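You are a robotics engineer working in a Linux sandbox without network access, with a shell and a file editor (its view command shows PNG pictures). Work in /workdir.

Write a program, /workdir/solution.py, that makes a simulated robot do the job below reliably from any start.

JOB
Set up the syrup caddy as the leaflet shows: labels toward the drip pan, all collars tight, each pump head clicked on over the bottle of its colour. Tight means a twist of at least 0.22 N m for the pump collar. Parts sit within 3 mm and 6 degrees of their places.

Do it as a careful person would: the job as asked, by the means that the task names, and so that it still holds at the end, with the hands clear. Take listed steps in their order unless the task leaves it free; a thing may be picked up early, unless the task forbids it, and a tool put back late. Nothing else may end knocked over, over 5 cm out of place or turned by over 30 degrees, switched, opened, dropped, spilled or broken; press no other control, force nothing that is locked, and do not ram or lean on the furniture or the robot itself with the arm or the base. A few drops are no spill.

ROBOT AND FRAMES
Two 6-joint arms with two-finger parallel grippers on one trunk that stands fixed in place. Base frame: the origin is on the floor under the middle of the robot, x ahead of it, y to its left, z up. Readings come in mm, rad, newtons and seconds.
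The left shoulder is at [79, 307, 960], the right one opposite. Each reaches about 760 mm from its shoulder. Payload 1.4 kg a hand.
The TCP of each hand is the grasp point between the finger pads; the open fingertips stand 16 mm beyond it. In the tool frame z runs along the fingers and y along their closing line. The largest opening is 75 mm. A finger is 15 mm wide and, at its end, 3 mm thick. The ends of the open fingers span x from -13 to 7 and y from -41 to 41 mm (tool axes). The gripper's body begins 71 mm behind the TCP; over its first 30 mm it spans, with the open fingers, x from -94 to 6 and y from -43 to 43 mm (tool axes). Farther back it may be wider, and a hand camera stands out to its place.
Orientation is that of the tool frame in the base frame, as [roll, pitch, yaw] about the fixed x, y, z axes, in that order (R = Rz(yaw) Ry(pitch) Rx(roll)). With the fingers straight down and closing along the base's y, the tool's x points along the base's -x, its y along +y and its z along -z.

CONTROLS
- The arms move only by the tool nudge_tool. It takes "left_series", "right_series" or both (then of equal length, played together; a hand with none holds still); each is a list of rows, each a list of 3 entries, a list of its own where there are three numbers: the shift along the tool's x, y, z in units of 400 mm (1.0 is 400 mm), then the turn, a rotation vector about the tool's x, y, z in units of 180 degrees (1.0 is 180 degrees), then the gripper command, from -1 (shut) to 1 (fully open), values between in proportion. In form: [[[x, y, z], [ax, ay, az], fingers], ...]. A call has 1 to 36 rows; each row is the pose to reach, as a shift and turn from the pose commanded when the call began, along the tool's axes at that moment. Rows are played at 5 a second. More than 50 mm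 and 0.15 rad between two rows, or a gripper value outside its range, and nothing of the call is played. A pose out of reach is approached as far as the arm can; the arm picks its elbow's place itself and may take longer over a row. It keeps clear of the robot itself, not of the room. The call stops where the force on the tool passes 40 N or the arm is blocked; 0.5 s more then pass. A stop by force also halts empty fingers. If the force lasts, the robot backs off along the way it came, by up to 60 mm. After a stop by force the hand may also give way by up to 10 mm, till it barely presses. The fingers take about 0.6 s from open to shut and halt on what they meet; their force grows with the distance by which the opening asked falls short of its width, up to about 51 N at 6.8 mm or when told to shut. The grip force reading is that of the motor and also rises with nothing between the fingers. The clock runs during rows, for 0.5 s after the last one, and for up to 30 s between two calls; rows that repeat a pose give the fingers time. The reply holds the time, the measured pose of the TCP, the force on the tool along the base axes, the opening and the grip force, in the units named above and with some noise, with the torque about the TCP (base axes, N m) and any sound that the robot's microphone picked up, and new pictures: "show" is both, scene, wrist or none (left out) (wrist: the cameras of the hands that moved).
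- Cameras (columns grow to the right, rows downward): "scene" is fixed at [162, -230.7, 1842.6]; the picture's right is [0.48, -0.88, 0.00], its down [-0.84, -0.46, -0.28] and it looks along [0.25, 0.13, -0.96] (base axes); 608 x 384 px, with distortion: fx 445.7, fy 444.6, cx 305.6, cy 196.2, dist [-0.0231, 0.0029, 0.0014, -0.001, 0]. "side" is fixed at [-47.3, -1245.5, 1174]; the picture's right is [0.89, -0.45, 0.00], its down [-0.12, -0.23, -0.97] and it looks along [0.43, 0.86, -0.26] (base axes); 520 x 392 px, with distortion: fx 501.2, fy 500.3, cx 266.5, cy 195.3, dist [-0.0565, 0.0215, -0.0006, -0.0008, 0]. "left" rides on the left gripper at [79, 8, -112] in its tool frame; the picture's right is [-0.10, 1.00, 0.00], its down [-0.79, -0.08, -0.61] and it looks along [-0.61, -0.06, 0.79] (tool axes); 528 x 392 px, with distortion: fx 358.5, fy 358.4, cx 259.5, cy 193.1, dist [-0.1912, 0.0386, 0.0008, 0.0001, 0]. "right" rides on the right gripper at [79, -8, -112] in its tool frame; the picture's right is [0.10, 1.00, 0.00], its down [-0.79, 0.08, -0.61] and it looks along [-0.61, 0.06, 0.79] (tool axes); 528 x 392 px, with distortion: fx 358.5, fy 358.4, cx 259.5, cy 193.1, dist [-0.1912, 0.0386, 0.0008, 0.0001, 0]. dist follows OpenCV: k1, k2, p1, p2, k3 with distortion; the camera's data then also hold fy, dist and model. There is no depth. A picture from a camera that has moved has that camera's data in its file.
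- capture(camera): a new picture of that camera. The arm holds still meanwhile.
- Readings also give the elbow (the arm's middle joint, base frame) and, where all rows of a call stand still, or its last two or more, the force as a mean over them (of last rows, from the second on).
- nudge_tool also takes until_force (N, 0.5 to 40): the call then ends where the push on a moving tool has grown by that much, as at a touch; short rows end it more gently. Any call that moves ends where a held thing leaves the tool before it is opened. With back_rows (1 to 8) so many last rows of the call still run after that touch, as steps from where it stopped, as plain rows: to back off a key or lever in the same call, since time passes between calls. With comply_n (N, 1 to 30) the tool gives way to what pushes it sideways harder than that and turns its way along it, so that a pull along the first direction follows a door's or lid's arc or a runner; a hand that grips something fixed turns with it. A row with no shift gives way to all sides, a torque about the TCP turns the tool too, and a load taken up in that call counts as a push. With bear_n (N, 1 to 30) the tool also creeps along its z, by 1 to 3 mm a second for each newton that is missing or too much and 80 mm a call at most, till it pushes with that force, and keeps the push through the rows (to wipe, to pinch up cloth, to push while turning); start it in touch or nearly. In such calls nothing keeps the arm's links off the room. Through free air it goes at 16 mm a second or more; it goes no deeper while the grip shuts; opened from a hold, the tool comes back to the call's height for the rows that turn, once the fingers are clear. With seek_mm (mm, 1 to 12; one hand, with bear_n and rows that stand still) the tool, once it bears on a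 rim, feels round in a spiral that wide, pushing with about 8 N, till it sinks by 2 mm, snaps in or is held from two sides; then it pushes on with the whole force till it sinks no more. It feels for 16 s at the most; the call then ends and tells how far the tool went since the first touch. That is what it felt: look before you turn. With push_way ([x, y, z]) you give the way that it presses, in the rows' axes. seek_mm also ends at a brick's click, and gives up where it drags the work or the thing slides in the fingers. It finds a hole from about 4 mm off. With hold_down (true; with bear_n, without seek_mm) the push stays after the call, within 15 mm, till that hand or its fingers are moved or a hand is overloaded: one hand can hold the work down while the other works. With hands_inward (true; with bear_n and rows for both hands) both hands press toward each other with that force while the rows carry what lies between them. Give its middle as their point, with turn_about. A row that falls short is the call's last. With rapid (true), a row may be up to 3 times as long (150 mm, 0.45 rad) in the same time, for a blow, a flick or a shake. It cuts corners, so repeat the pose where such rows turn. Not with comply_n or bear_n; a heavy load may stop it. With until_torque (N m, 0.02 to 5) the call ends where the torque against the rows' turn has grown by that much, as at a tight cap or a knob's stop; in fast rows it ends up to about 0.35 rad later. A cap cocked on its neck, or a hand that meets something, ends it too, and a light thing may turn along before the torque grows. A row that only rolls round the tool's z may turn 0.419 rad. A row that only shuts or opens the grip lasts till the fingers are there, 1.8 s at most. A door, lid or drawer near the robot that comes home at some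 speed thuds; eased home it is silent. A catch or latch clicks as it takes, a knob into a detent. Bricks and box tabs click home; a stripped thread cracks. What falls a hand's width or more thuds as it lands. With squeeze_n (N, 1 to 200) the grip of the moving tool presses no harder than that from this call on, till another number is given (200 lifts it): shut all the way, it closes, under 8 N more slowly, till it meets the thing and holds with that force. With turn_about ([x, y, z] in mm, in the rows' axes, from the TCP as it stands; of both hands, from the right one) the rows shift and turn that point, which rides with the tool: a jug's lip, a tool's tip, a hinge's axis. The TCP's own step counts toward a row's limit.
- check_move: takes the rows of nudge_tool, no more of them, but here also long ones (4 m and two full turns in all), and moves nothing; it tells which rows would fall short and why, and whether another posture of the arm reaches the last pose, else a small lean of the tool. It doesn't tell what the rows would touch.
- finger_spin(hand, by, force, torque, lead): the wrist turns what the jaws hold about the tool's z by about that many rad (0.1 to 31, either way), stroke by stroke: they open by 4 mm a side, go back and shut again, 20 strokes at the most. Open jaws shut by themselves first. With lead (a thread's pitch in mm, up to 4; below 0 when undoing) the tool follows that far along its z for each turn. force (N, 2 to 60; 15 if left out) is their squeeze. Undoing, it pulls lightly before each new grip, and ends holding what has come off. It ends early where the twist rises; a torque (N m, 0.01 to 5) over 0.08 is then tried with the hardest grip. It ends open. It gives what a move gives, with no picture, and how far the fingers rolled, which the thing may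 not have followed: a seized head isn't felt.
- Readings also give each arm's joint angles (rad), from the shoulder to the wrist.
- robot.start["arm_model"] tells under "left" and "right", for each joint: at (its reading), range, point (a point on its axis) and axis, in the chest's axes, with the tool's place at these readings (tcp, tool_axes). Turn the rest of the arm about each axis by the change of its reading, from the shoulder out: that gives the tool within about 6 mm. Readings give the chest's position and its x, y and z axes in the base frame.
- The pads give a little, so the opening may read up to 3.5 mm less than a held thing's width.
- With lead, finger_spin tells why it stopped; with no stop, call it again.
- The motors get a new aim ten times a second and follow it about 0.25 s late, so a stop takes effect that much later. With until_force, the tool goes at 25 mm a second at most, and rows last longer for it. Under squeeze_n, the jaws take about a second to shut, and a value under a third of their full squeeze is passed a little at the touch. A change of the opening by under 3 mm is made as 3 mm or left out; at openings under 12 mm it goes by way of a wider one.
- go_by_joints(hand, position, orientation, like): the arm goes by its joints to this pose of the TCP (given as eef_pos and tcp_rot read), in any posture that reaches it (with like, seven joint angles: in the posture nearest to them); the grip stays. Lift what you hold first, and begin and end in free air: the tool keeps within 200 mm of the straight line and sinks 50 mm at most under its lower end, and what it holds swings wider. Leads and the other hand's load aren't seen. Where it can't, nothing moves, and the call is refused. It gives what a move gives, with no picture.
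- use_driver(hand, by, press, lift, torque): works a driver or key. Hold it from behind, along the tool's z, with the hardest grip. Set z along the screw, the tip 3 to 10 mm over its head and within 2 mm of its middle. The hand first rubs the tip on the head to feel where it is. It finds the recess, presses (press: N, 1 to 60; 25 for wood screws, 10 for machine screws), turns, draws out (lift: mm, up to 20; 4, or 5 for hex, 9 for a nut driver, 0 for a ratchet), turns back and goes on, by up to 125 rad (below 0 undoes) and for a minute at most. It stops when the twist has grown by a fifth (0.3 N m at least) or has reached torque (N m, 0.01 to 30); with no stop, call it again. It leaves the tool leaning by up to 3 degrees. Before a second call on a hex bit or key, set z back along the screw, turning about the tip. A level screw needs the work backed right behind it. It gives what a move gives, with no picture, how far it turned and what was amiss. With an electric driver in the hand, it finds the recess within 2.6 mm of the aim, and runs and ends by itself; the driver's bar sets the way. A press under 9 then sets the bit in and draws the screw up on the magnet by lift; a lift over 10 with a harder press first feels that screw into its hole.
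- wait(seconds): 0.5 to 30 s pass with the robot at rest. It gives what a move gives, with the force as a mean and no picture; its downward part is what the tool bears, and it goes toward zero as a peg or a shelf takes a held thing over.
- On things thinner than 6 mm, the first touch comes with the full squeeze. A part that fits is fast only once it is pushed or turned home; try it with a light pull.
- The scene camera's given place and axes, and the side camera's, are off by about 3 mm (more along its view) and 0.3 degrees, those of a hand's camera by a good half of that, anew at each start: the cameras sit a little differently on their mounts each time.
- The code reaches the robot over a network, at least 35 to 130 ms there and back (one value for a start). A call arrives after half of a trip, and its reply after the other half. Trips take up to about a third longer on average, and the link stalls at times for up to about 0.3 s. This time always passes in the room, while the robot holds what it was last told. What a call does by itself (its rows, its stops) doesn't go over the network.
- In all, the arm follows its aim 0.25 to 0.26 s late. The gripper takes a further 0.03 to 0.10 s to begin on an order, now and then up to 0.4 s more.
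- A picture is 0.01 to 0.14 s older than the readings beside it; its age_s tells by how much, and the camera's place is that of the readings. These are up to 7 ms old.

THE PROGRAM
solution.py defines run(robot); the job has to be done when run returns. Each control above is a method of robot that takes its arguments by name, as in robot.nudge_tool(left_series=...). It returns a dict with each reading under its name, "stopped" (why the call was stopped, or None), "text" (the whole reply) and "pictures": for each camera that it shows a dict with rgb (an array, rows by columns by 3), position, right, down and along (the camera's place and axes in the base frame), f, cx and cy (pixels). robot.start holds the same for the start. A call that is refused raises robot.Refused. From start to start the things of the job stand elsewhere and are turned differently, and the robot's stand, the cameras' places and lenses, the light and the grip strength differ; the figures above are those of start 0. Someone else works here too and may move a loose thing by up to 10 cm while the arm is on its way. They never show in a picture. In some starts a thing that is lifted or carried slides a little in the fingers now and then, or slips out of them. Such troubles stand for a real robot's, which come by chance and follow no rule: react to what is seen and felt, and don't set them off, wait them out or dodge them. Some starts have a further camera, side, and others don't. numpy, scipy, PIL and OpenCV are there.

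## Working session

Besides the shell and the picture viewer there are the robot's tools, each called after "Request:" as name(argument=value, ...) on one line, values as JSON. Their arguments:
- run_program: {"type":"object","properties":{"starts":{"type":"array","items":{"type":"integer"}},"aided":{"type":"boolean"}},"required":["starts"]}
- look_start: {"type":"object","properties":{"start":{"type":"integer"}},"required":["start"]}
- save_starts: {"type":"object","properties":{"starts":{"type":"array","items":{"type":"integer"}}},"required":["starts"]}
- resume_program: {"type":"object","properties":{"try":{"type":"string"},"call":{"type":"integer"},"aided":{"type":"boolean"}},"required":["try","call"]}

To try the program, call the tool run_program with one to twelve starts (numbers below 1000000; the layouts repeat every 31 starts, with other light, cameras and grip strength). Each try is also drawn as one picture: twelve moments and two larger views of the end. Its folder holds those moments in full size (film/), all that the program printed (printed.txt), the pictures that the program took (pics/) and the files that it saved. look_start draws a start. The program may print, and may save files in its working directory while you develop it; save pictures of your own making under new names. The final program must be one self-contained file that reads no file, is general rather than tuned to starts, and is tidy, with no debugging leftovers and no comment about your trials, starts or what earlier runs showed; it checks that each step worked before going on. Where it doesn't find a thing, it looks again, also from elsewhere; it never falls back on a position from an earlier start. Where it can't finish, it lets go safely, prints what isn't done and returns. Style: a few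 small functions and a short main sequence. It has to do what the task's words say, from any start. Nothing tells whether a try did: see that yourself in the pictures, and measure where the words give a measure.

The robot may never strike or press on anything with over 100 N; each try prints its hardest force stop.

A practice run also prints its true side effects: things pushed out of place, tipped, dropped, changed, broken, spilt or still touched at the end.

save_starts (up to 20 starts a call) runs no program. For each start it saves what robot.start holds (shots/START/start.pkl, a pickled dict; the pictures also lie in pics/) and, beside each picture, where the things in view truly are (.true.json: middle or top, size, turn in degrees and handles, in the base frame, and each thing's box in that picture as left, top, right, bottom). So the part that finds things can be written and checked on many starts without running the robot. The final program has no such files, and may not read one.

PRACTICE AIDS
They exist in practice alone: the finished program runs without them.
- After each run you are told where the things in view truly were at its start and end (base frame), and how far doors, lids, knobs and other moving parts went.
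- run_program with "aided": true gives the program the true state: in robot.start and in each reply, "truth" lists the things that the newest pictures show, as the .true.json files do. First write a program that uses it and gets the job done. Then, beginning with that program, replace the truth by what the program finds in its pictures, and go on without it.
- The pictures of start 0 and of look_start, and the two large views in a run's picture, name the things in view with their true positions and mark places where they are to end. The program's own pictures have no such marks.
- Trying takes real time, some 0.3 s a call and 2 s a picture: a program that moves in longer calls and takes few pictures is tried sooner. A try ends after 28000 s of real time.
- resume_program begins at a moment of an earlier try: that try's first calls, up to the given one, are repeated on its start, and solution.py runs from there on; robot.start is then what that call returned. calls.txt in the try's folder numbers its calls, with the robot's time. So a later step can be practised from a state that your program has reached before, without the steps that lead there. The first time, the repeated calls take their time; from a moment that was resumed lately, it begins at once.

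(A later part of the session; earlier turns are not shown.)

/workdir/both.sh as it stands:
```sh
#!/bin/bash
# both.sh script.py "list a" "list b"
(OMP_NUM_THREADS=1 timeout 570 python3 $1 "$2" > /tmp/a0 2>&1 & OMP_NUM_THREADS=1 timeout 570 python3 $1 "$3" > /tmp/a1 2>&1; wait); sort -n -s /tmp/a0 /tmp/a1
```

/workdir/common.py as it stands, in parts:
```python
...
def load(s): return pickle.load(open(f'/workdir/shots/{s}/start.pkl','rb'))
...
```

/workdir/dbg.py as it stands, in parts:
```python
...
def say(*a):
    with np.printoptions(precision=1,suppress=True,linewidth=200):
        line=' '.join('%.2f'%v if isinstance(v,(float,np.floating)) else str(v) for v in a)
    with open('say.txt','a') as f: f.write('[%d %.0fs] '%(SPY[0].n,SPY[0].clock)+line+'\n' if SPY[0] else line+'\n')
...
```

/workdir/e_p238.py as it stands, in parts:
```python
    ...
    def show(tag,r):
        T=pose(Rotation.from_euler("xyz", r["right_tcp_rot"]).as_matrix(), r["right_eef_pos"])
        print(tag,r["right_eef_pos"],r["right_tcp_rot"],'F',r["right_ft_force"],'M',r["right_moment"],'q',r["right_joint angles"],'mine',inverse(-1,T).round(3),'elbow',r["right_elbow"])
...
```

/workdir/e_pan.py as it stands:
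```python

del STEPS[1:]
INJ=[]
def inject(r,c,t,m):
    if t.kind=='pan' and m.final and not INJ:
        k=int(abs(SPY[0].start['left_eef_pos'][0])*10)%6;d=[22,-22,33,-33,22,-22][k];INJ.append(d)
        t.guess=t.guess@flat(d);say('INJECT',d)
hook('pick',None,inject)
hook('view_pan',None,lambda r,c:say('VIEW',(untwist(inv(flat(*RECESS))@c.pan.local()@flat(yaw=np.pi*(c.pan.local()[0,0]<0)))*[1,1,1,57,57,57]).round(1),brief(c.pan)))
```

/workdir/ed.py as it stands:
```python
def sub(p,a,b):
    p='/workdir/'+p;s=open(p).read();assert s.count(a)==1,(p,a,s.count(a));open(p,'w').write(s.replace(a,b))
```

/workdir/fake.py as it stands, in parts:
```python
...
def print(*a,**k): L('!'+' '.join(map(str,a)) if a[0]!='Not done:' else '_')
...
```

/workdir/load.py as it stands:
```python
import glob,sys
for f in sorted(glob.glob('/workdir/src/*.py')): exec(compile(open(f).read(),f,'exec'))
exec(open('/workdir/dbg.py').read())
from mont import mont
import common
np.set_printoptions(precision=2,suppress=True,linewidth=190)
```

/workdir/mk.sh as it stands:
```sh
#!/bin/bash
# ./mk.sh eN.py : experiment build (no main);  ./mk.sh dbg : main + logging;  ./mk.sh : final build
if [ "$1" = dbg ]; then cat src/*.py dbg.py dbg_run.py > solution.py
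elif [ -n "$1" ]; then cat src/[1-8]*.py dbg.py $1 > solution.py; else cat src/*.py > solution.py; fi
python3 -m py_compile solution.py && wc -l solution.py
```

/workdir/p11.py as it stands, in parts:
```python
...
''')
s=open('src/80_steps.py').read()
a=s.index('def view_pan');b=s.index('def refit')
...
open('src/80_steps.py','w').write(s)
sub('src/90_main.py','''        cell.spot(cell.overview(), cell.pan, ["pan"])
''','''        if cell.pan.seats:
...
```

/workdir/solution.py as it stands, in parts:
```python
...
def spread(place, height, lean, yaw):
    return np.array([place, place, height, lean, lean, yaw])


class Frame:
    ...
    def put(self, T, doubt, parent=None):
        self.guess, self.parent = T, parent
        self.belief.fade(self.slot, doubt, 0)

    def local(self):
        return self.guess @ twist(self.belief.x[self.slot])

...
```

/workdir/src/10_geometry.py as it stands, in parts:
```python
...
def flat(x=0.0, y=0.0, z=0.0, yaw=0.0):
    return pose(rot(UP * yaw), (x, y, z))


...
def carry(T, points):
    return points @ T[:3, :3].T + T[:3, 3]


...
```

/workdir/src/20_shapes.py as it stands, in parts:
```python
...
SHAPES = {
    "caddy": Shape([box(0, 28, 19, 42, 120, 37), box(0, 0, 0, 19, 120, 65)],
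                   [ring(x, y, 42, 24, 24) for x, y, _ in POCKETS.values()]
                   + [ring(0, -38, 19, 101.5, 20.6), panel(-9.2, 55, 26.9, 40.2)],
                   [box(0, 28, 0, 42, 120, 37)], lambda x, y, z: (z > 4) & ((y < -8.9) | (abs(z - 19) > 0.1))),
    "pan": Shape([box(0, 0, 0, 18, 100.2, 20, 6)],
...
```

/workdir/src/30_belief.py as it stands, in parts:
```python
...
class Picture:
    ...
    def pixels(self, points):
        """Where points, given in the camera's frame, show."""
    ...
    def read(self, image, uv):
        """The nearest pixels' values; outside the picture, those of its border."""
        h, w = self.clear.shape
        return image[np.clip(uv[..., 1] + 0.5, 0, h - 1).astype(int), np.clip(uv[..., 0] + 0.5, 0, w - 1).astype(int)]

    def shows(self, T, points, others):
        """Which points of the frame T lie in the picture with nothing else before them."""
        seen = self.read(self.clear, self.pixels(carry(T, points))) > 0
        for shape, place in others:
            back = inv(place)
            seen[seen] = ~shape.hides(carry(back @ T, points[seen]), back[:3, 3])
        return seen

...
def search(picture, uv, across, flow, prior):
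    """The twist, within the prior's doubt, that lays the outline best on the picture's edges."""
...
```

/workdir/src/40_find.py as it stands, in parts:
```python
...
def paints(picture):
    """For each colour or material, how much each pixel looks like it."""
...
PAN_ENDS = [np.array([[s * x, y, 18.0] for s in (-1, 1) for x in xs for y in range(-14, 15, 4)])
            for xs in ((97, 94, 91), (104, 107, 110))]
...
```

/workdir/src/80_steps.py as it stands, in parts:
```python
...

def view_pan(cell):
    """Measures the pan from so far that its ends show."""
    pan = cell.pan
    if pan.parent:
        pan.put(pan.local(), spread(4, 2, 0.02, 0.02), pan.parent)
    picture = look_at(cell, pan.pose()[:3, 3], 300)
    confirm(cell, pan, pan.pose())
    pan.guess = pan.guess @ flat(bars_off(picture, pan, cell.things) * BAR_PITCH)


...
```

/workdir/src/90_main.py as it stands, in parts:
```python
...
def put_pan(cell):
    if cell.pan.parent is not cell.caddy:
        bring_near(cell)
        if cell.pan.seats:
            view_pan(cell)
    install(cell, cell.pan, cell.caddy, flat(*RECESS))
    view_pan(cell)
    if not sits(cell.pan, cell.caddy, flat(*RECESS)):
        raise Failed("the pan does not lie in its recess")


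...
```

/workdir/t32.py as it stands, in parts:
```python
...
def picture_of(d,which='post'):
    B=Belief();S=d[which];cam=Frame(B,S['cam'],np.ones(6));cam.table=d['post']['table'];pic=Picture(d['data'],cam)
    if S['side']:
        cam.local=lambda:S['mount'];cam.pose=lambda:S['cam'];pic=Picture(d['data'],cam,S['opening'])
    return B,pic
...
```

View /workdir/runs/043_start46/film.png

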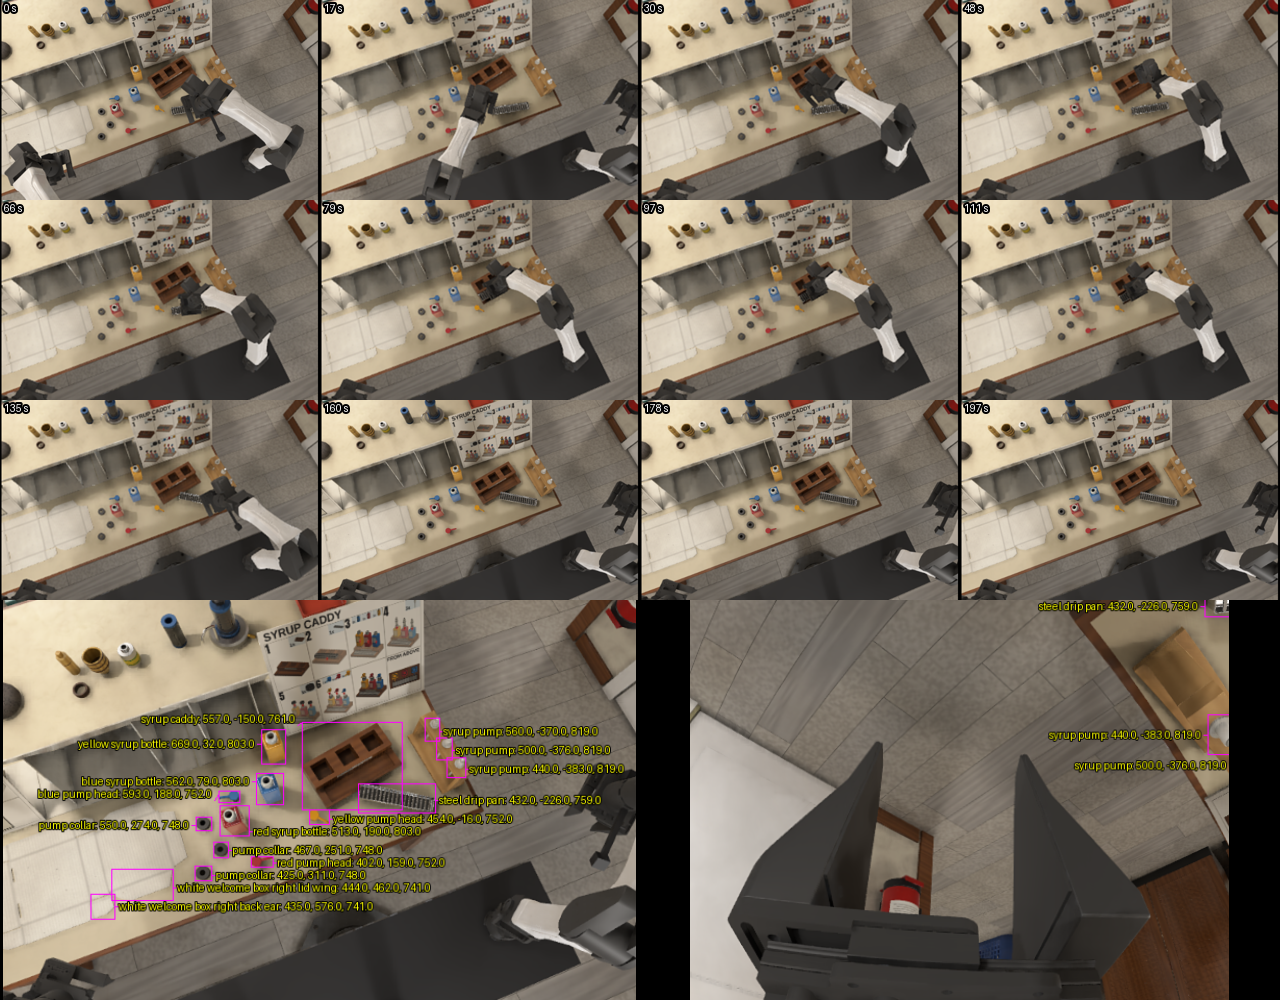

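```bash
cd /workdir && cat > t98.py <<'E'
exec(open('/workdir/t32.py').read().split("class C")[0])
import re
def ends(pic,T,others):
    seen=pic.shows(T,PAN_ENDS[0],others)&pic.shows(T,PAN_ENDS[1],others)
    a,b=(pic.read(pic.paints['pan'],pic.pixels(carry(T,p))) for p in PAN_ENDS)
    return (seen*(a-b)).mean()
for run in sorted(glob.glob('runs/04[123]_*')):
    txt=open(run+'/say.txt').read();inj=re.search(r'\[(\d+) \d+s\] INJECT (-?\d+)',txt)
    if not inj: continue
    for f in sorted(glob.glob(run+'/o/*.pkl')):
        n=int(f[-8:-4])
        if n<=int(inj[1]): continue
        d=pickle.load(open(f,'rb'));S=d['post'];P={k:(T,h,a) for k,c,T,h,a,*_ in S['things']}
        if 'pan' not in P or not P['pan'][1]: break
        B,pic=picture_of(d);back=inv(S['cam']);others=[(SHAPES[k],back@T) for k,c,T,*_ in S['things'] if k!='pan']
        r=np.array([ends(pic,back@P['pan'][0]@flat(11*k),others) for k in range(-4,5)]);r2=r+.2*(np.arange(9)==4)
        print(f[5:],-int(inj[2])//11,r2.argmax()-4,'ok' if r2.argmax()-4==-int(inj[2])//11 else '--',(r*100).round().astype(int))
E
python3 t98.py
```

```text
041_start45/o/0057.pkl -2 -2 ok [ 0 13 48  1  0  0  0  0  0]
041_start45/o/0075.pkl -2 -3 -- [ 2 49  4  0  0  0  0  0  0]
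041_start46/o/0029.pkl 2 2 ok [ 0  1 -1  0  0  6 49  2  0]
041_start46/o/0047.pkl 2 2 ok [-1  0  0  0  0  0 35 22  0]
041_start46/o/0065.pkl 2 2 ok [ 0  0  0  0  0  0 46  8  0]
041_start46/o/0083.pkl 2 2 ok [ 1  0  0  1  0  0 48 12  0]
041_start47/o/0023.pkl 2 2 ok [17 14  7  1  8 -3 48  0  0]
041_start47/o/0041.pkl 2 0 -- [ 1  4 20  4  8 -2  0  0  0]
041_start52/o/0060.pkl -3 -3 ok [ -2  30  16   0   0 -16  -8  -8   0]
041_start57/o/0045.pkl 2 2 ok [ 2  3  4  2  0 -1 40 16  0]
041_start57/o/0063.pkl 2 3 -- [ 2  3  0 -1 -3 -3 15 35  0]
041_start57/o/0081.pkl 2 3 -- [ 1  2  4 -5  6 -7 12 38  1]
041_start60/o/0076.pkl 2 2 ok [ 0  0  1  5  4 -7 50  3 -2]
041_start60/o/0094.pkl 2 2 ok [ 0  0  0  1  4  0 50  0  0]
042_start45/o/0062.pkl -2 -2 ok [ 0 12 49  0  0  0  0  0  0]
042_start45/o/0076.pkl -2 -1 -- [ 0  0 10 22 -2  0  2  6  9]
042_start46/o/0043.pkl 2 2 ok [ 0  1  0  0  0 13 49  1  0]
042_start46/o/0061.pkl 2 3 -- [ 0  0  1  0 -1  1 24 32  0]
042_start46/o/0079.pkl 2 2 ok [ 0  0 -1  0  0  4 48  3  0]
042_start46/o/0099.pkl 2 3 -- [  0   0  -3 -40 -13  -4  11  36   4]
042_start47/o/0025.pkl 2 2 ok [18 16  6  4  5 -2 47  0  0]
042_start47/o/0043.pkl 2 0 -- [ 0 -3  5  9 -5 -1 -2  0  0]
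042_start47/o/0059.pkl 2 -1 -- [ -1   0   6  11 -11  -5   0   0   0]
042_start47/o/0078.pkl 2 0 -- [  8   8  -3 -32  -8  -4   4   0   0]
042_start50/o/0027.pkl -3 -2 -- [-8  6 26 -6  4  0  0  0  1]
042_start50/o/0044.pkl -3 -4 -- [40  0 -8  9  0  1  0 -5 -2]
042_start54/o/0035.pkl -2 -1 -- [ 1  1 -2 42  0  0  0  0  0]
042_start54/o/0053.pkl -2 0 -- [ 2  4 -1 -1 47  4 -2  0  0]
043_start43/o/0023.pkl -3 -4 -- [23  7 20  4  0  0  0 -1  0]
043_start44/o/0040.pkl -2 -2 ok [ 0  0 46 12  0  0 -7 -5 -3]
043_start44/o/0057.pkl -2 0 -- [ 0  0  0 27 34  0 -1 -9  4]
043_start44/o/0066.pkl -2 0 -- [ 0  6 16  0  0 -2 -2  4 -6]
043_start44/o/0079.pkl -2 0 -- [ 1  0 18  4 28  2  2 -5 -1]
043_start45/o/0057.pkl -2 -2 ok [ 0 14 49  0  0  0  0  0  0]
043_start46/o/0042.pkl 2 2 ok [ 0  1  0  0  0  8 50  1  0]
043_start46/o/0053.pkl 2 2 ok [ 0  0  0  0  0  0 47 17  0]
043_start46/o/0062.pkl 2 3 -- [ 0  0  0  0  1 -1 31 34  0]
043_start46/o/0074.pkl 2 3 -- [  2   0  -4 -43 -12  -4   8  24  12]
043_start48/o/0023.pkl -2 -2 ok [ 2  7 48  3  0  0  0  0  0]
043_start48/o/0039.pkl -2 0 -- [ 0  1 -2 11 47  4  0  0  0]
043_start48/o/0049.pkl -2 -3 -- [-1 45  6  0  0 -2 -3 -3 -5]
043_start48/o/0069.pkl -2 0 -- [ 0 -3 -2  5  9  0 -2 -1  8]
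043_start49/o/0023.pkl 2 2 ok [ 9  3 13  8  7 -4 48  0 -1]
043_start49/o/0034.pkl 2 2 ok [  5  11   9   0 -10  -5  29  13   0]
043_start49/o/0044.pkl 2 3 -- [  3   5   0 -10  -3   3  14  23   0]
043_start49/o/0054.pkl 2 3 -- [-10 -16 -15 -14   0   0  16  46   0]
043_start51/o/0043.pkl 2 2 ok [ 7  5  1  0 -2 10 44  0  0]
043_start51/o/0053.pkl 2 3 -- [-2 -7 -6 -2  0  7 10 39  0]
043_start51/o/0063.pkl 2 3 -- [-2 -4 -3 -2  2  3  5 46 -1]
043_start51/o/0076.pkl 2 3 -- [ 14  -8 -24   0   0   0  21  39   1]
043_start54/o/0024.pkl -2 -2 ok [-3 -2 35 18  0  0  0  0  0]
043_start54/o/0035.pkl -2 -3 -- [-2 36 19  0  0  0  0  0  0]
043_start54/o/0051.pkl -2 0 -- [ -1   4   3 -10  49   1   0   0   0]
043_start54/o/0064.pkl -2 0 -- [  2   4   3  30  23   0 -12  -5   3]
```

```bash
cd /workdir && cat > p12.py <<'E'
from ed import sub
sub('src/80_steps.py','''def view_pan(cell):
    """Measures the pan from so far that its ends show."""
    pan = cell.pan
    if pan.parent:
        pan.put(pan.local(), spread(4, 2, 0.02, 0.02), pan.parent)
''','''def view_pan(cell):
    """Measures the pan afresh, from so far that its ends show; off the caddy it may lean on something."""
    pan = cell.pan
    pan.put(pan.local(), spread(4, 2, 0.02, 0.02) if pan.parent else spread(6, 6, 0.06, 0.04), pan.parent)
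''')
sub('src/90_main.py','''        if cell.pan.seats:
''','''        if cell.pan.seats or cell.pan.last_place is not None:
''')
E
python3 p12.py
cat src/*.py dbg.py dbg_run.py e_pan.py > solution.py && python3 -m py_compile solution.py && awk 'length>120' src/*.py; cat fault.py
```

```text
FAULTS={0:[('bottle',0),('yaw',0),('head',2)],1:[('bottle',2),('collar',0),('yaw',1)],2:[('bottle',1),('head',1),('yaw',2)],
        3:[('collar',0),('bottle',0),('head',1)],4:[('bottle',2),('pump',1),('head',0)],5:[('head',0),('yaw',2),('bottle',0)]}
COUNT={};PLAN=FAULTS[int(os.getcwd().split('start')[-1])%6]
def due(kind):
    n=COUNT.get(kind,0);COUNT[kind]=n+1
    return (kind,n) in PLAN
plain_pick=pick
def pick(cell,thing,move):
    if not due(thing.kind): return plain_pick(cell,thing,move)
    arm=move.arm
    grip(cell,thing,arm,GRASPS[thing.kind][move.grip],move.start)
    arm.glide([shifted(arm.pose(),UP*26)],12)
    say('FAULT drop',thing.name)
    arm.fingers(arm.opening+10)
    arm.glide([shifted(arm.pose(),UP*(70 if thing.kind=='bottle' else 35))],12)
    arm.fingers(0)
    raise Stopped('injected slip')
plain_install=install
def install(cell,thing,parent,T):
    if thing.kind=='head' and due('yaw'):
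        say('FAULT yaw');T=T@flat(yaw=9*DEG)
    plain_install(cell,thing,parent,T)
```

Request:
run_program(starts=[46,51])

```text
start 46: the program ran to its end; ended at 186 s after 115 calls; force stops 0; side effects: none; picture: runs/044_start46/film.png
truly, at the start (base frame, mm): syrup caddy middle [596.0, -144.0, 761.0], turned -77.0 degrees; yellow syrup bottle middle [669.0, 32.0, 803.0], turned 90.0 degrees; syrup pump middle [440.0, -383.0, 819.0], turned -84.0 degrees; red syrup bottle middle [513.0, 190.0, 803.0], turned 0.0 degrees; syrup pump middle [500.0, -376.0, 819.0], turned -84.0 degrees; blue syrup bottle middle [562.0, 79.0, 803.0], turned -180.0 degrees; syrup pump middle [560.0, -370.0, 819.0], turned -84.0 degrees; steel drip pan middle [401.0, -168.0, 749.0], turned 78.0 degrees; pump collar middle [425.0, 311.0, 748.0], turned 97.0 degrees; yellow pump head middle [454.0, -16.0, 752.0], turned -48.0 degrees; pump collar middle [550.0, 274.0, 748.0], turned -180.0 degrees; red pump head middle [402.0, 159.0, 752.0], turned -6.0 degrees; pump collar middle [467.0, 251.0, 748.0], turned 8.0 degrees; blue pump head middle [593.0, 188.0, 752.0], turned 166.0 degrees; white welcome box right lid wing middle [444.0, 462.0, 741.0], turned to 0.0 degrees (shut 90.0, open 0.0); white welcome box right back ear middle [435.0, 576.0, 741.0], turned to 0.0 degrees (shut 90.0, open 0.0)
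truly, at the end (base frame, mm): syrup caddy middle [561.0, -150.0, 761.0], turned -79.0 degrees; yellow syrup bottle middle [669.0, 32.0, 803.0], turned 90.0 degrees; syrup pump middle [440.0, -383.0, 819.0], turned -84.0 degrees; red syrup bottle middle [513.0, 190.0, 803.0], turned 0.0 degrees; syrup pump middle [500.0, -376.0, 819.0], turned -84.0 degrees; blue syrup bottle middle [562.0, 79.0, 803.0], turned -180.0 degrees; syrup pump middle [560.0, -370.0, 819.0], turned -84.0 degrees; steel drip pan middle [523.0, -156.0, 761.0], turned 101.0 degrees; pump collar middle [425.0, 311.0, 748.0], turned 97.0 degrees; yellow pump head middle [454.0, -16.0, 752.0], turned -48.0 degrees; pump collar middle [550.0, 274.0, 748.0], turned -180.0 degrees; red pump head middle [402.0, 159.0, 752.0], turned -6.0 degrees; pump collar middle [467.0, 251.0, 748.0], turned 8.0 degrees; blue pump head middle [593.0, 188.0, 752.0], turned 166.0 degrees; white welcome box right lid wing middle [444.0, 462.0, 741.0], turned to 0.0 degrees (shut 90.0, open 0.0); white welcome box right back ear middle [435.0, 576.0, 741.0], turned to 0.0 degrees (shut 90.0, open 0.0)
truly, parts that move: white welcome box right lid wing turns from 90 (shut) to 0 (open) degrees: 0 at the start, 0 to 0 on the way, 0 at the end; white welcome box right back ear turns from 90 (shut) to 0 (open) degrees: 0 at the start, 0 to 0 on the way, 0 at the end; white welcome box lid flap turns from 90 (shut) to 0 (open) degrees: 0 at the start, 0 to 0 on the way, 0 at the end
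Trouble in the step 'lay the drip pan in': the pan does not go into its recess

start 51: the program ran to its end; ended at 210 s after 127 calls; force stops 0; side effects: none; picture: runs/044_start51/film.png
truly, at the start (base frame, mm): syrup caddy middle [623.0, -13.0, 761.0], turned -92.0 degrees; yellow syrup bottle middle [478.0, 100.0, 803.0], turned 117.0 degrees; syrup pump middle [446.0, -252.0, 819.0], turned -97.0 degrees; red syrup bottle middle [545.0, 271.0, 803.0], turned 75.0 degrees; syrup pump middle [506.0, -260.0, 819.0], turned -97.0 degrees; blue syrup bottle middle [626.0, 217.0, 803.0], turned 16.0 degrees; syrup pump middle [565.0, -267.0, 819.0], turned -97.0 degrees; steel drip pan middle [424.0, -63.0, 749.0], turned -95.0 degrees; pump collar middle [374.0, 374.0, 748.0], turned -65.0 degrees; yellow pump head middle [656.0, 347.0, 752.0], turned 148.0 degrees; pump collar middle [365.0, 118.0, 748.0], turned -166.0 degrees; red pump head middle [477.0, 187.0, 752.0], turned 55.0 degrees; pump collar middle [399.0, 228.0, 748.0], turned 68.0 degrees; blue pump head middle [503.0, 353.0, 752.0], turned -111.0 degrees; white welcome box right lid wing middle [445.0, 562.0, 741.0], turned to 0.0 degrees (shut 90.0, open 0.0); pump rack middle [506.0, -260.0, 796.0], turned -7.0 degrees
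truly, at the end (base frame, mm): syrup caddy middle [561.0, -66.0, 761.0], turned -89.0 degrees; yellow syrup bottle middle [478.0, 100.0, 803.0], turned 117.0 degrees; syrup pump middle [446.0, -252.0, 819.0], turned -97.0 degrees; red syrup bottle middle [545.0, 271.0, 803.0], turned 75.0 degrees; syrup pump middle [506.0, -260.0, 819.0], turned -97.0 degrees; blue syrup bottle middle [626.0, 217.0, 803.0], turned 16.0 degrees; syrup pump middle [565.0, -267.0, 819.0], turned -97.0 degrees; steel drip pan middle [523.0, -66.0, 761.0], turned -89.0 degrees; pump collar middle [374.0, 374.0, 748.0], turned -65.0 degrees; yellow pump head middle [656.0, 347.0, 752.0], turned 148.0 degrees; pump collar middle [365.0, 118.0, 748.0], turned -166.0 degrees; red pump head middle [477.0, 187.0, 752.0], turned 55.0 degrees; pump collar middle [399.0, 228.0, 748.0], turned 68.0 degrees; blue pump head middle [503.0, 353.0, 752.0], turned -111.0 degrees; white welcome box right lid wing middle [445.0, 562.0, 741.0], turned to 0.0 degrees (shut 90.0, open 0.0); white welcome box right back ear middle [435.0, 676.0, 741.0], turned to 0.0 degrees (shut 90.0, open 0.0)
truly, parts that move: white welcome box right lid wing turns from 90 (shut) to 0 (open) degrees: 0 at the start, 0 to 0 on the way, 0 at the end; white welcome box right back ear turns from 90 (shut) to 0 (open) degrees: 0 at the start, 0 to 0 on the way, 0 at the end; white welcome box lid flap turns from 90 (shut) to 0 (open) degrees: 0 at the start, 0 to 0 on the way, 0 at the end
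Trouble in the step 'lay the drip pan in': the pan does not lie in its recess
```

```bash
cd /workdir; sed -n '/XX the pan does not go/,$p' runs/044_start46/say.txt | cut -c1-170 | grep -v "   h " | head -24; cat f.sh; (./f.sh "range(31,93,2)" "range(32,93,2)" > /tmp/f_out 2>&1 &) ; sleep 2; ./mk.sh && md5sum solution.py && cp solution.py old/solution_045.py && rm -rf old/src_045 && cp -r src old/src_045
```

```text
[71 114s] XX the pan does not go into its recess
[75 120s]   look pan q=0.73 | caddy 0.57
[77 125s]    f [-0.  -0.  -1.5]  tip[ 435.8 -225.1  759.3] lag[-11.3  -3.  -20.3] F[-0.9, -0.4, 10.4] M[0.07, 0.0, -0.04] w39.7
[81 129s]   look pan q=0.71 | caddy 0.64
[84 134s]   look pan q=0.70 | caddy 0.70
[84 134s] VIEW [ 430.4 -194.6  734.2    0.7   -5.9   60.2] pan q=0.70
[84 134s] pick pan right tilt 20 cost 3.08 to [ 526. -157.  752.]
[87 139s]   look pan q=0.83 | caddy 0.66
[89 141s]   look pan q=0.85 | caddy 0.62
[90 143s]   reached miss [-0.   0.2 -1.2]
[92 147s]   picked w 39.70
[95 152s]   look pan q=0.83 | caddy 0.76 rel [-0.2 -1.3 19.5 -8.6  0.  -0.5]
[100 159s]   lined [ 0.5 -2.8 14.4 -7.9 -0.1  0. ]
[101 161s]    f [-0. -0. -2.] [ 0.1 -0.4  4.6 -7.6 -0.   0. ] tip[ 525.7 -155.   766.1] lag[ -2.1  -3.1 -12.4] F[-0.9, -0.5, 3.6] M[0.04, 0.12, 0.0] w39.7
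[102 163s]    f [ 0.4 -2.  -2. ] [-11.4  -1.9   2.3  -7.8   1.   -0.7] tip[ 529.5 -165.8  763.8] lag[ 4.4 -7.6 -5.5] F[-3.2, 0.2, 0.7] M[-0.09, -0.01, 0.07] w39.7
[103 165s]    f [-0.4  2.  -2. ] [-7.5 -1.8  2.8 -7.8  1.  -0.6] tip[ 528.7 -162.1  764.3] lag[ 0.9 28.3  5. ] F[0.0, -5.2, -0.3] M[0.01, 0.02, 0.13] w39.7
[104 167s]    f [-2.5 -0.5 -2. ] [-8.3  1.6  2.2 -8.   1.2 -0.3] tip[ 525.4 -163.5  763.7] lag[-22.6   6.9   0.9] F[5.7, -0.2, -0.4] M[-0.08, -0.02, 0.12] w39.7
[105 170s]    f [-1.5 -0.3 -3. ] [-8.4  2.7 -1.2  0.2  1.9 -0. ] tip[ 525.7 -163.4  760.4] lag[-17.    7.9 -12.3] F[-2.6, -2.1, 1.8] M[-0.01, -0.09, 0.04] w39.7
[106 172s]   fitted [-8.1  0.  -0.9  0.2  1.9  0. ] tip[ 528.2 -162.6  760.6] lag[ -5.9  10.4 -11. ] F[-1.1, -2.3, 2.4] M[-0.04, -0.09, 0.1] w39.7
[110 176s]   look pan q=0.84 | caddy 0.81
[113 182s]   look pan q=0.87 | caddy 0.81
[113 182s] VIEW [-1.2 -0.1 -0.4  0.9  0.1 -0.2] pan q=0.87
[113 182s] == draw the hands clear real 251 cpu 19
[115 186s]      caddy q=0.81
./both.sh fake.py "$1" "$2" | sed 's/ pu:r[23][05]//g; s/ co:[lr][123][05]//g; s/ he:r15//g; s/ he:l[123][05] v//g; s/ T[lr]1[05]\/\(1[6-9][0-9]\|2[0-9][0-9]\)//g; s/ bo:[lr][123][05]//g; s/ [ov]\b//g' | cut -c1-250
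2098 solution.py
2345b77bd3cd524b5074dc60dfcd406e  solution.py
```

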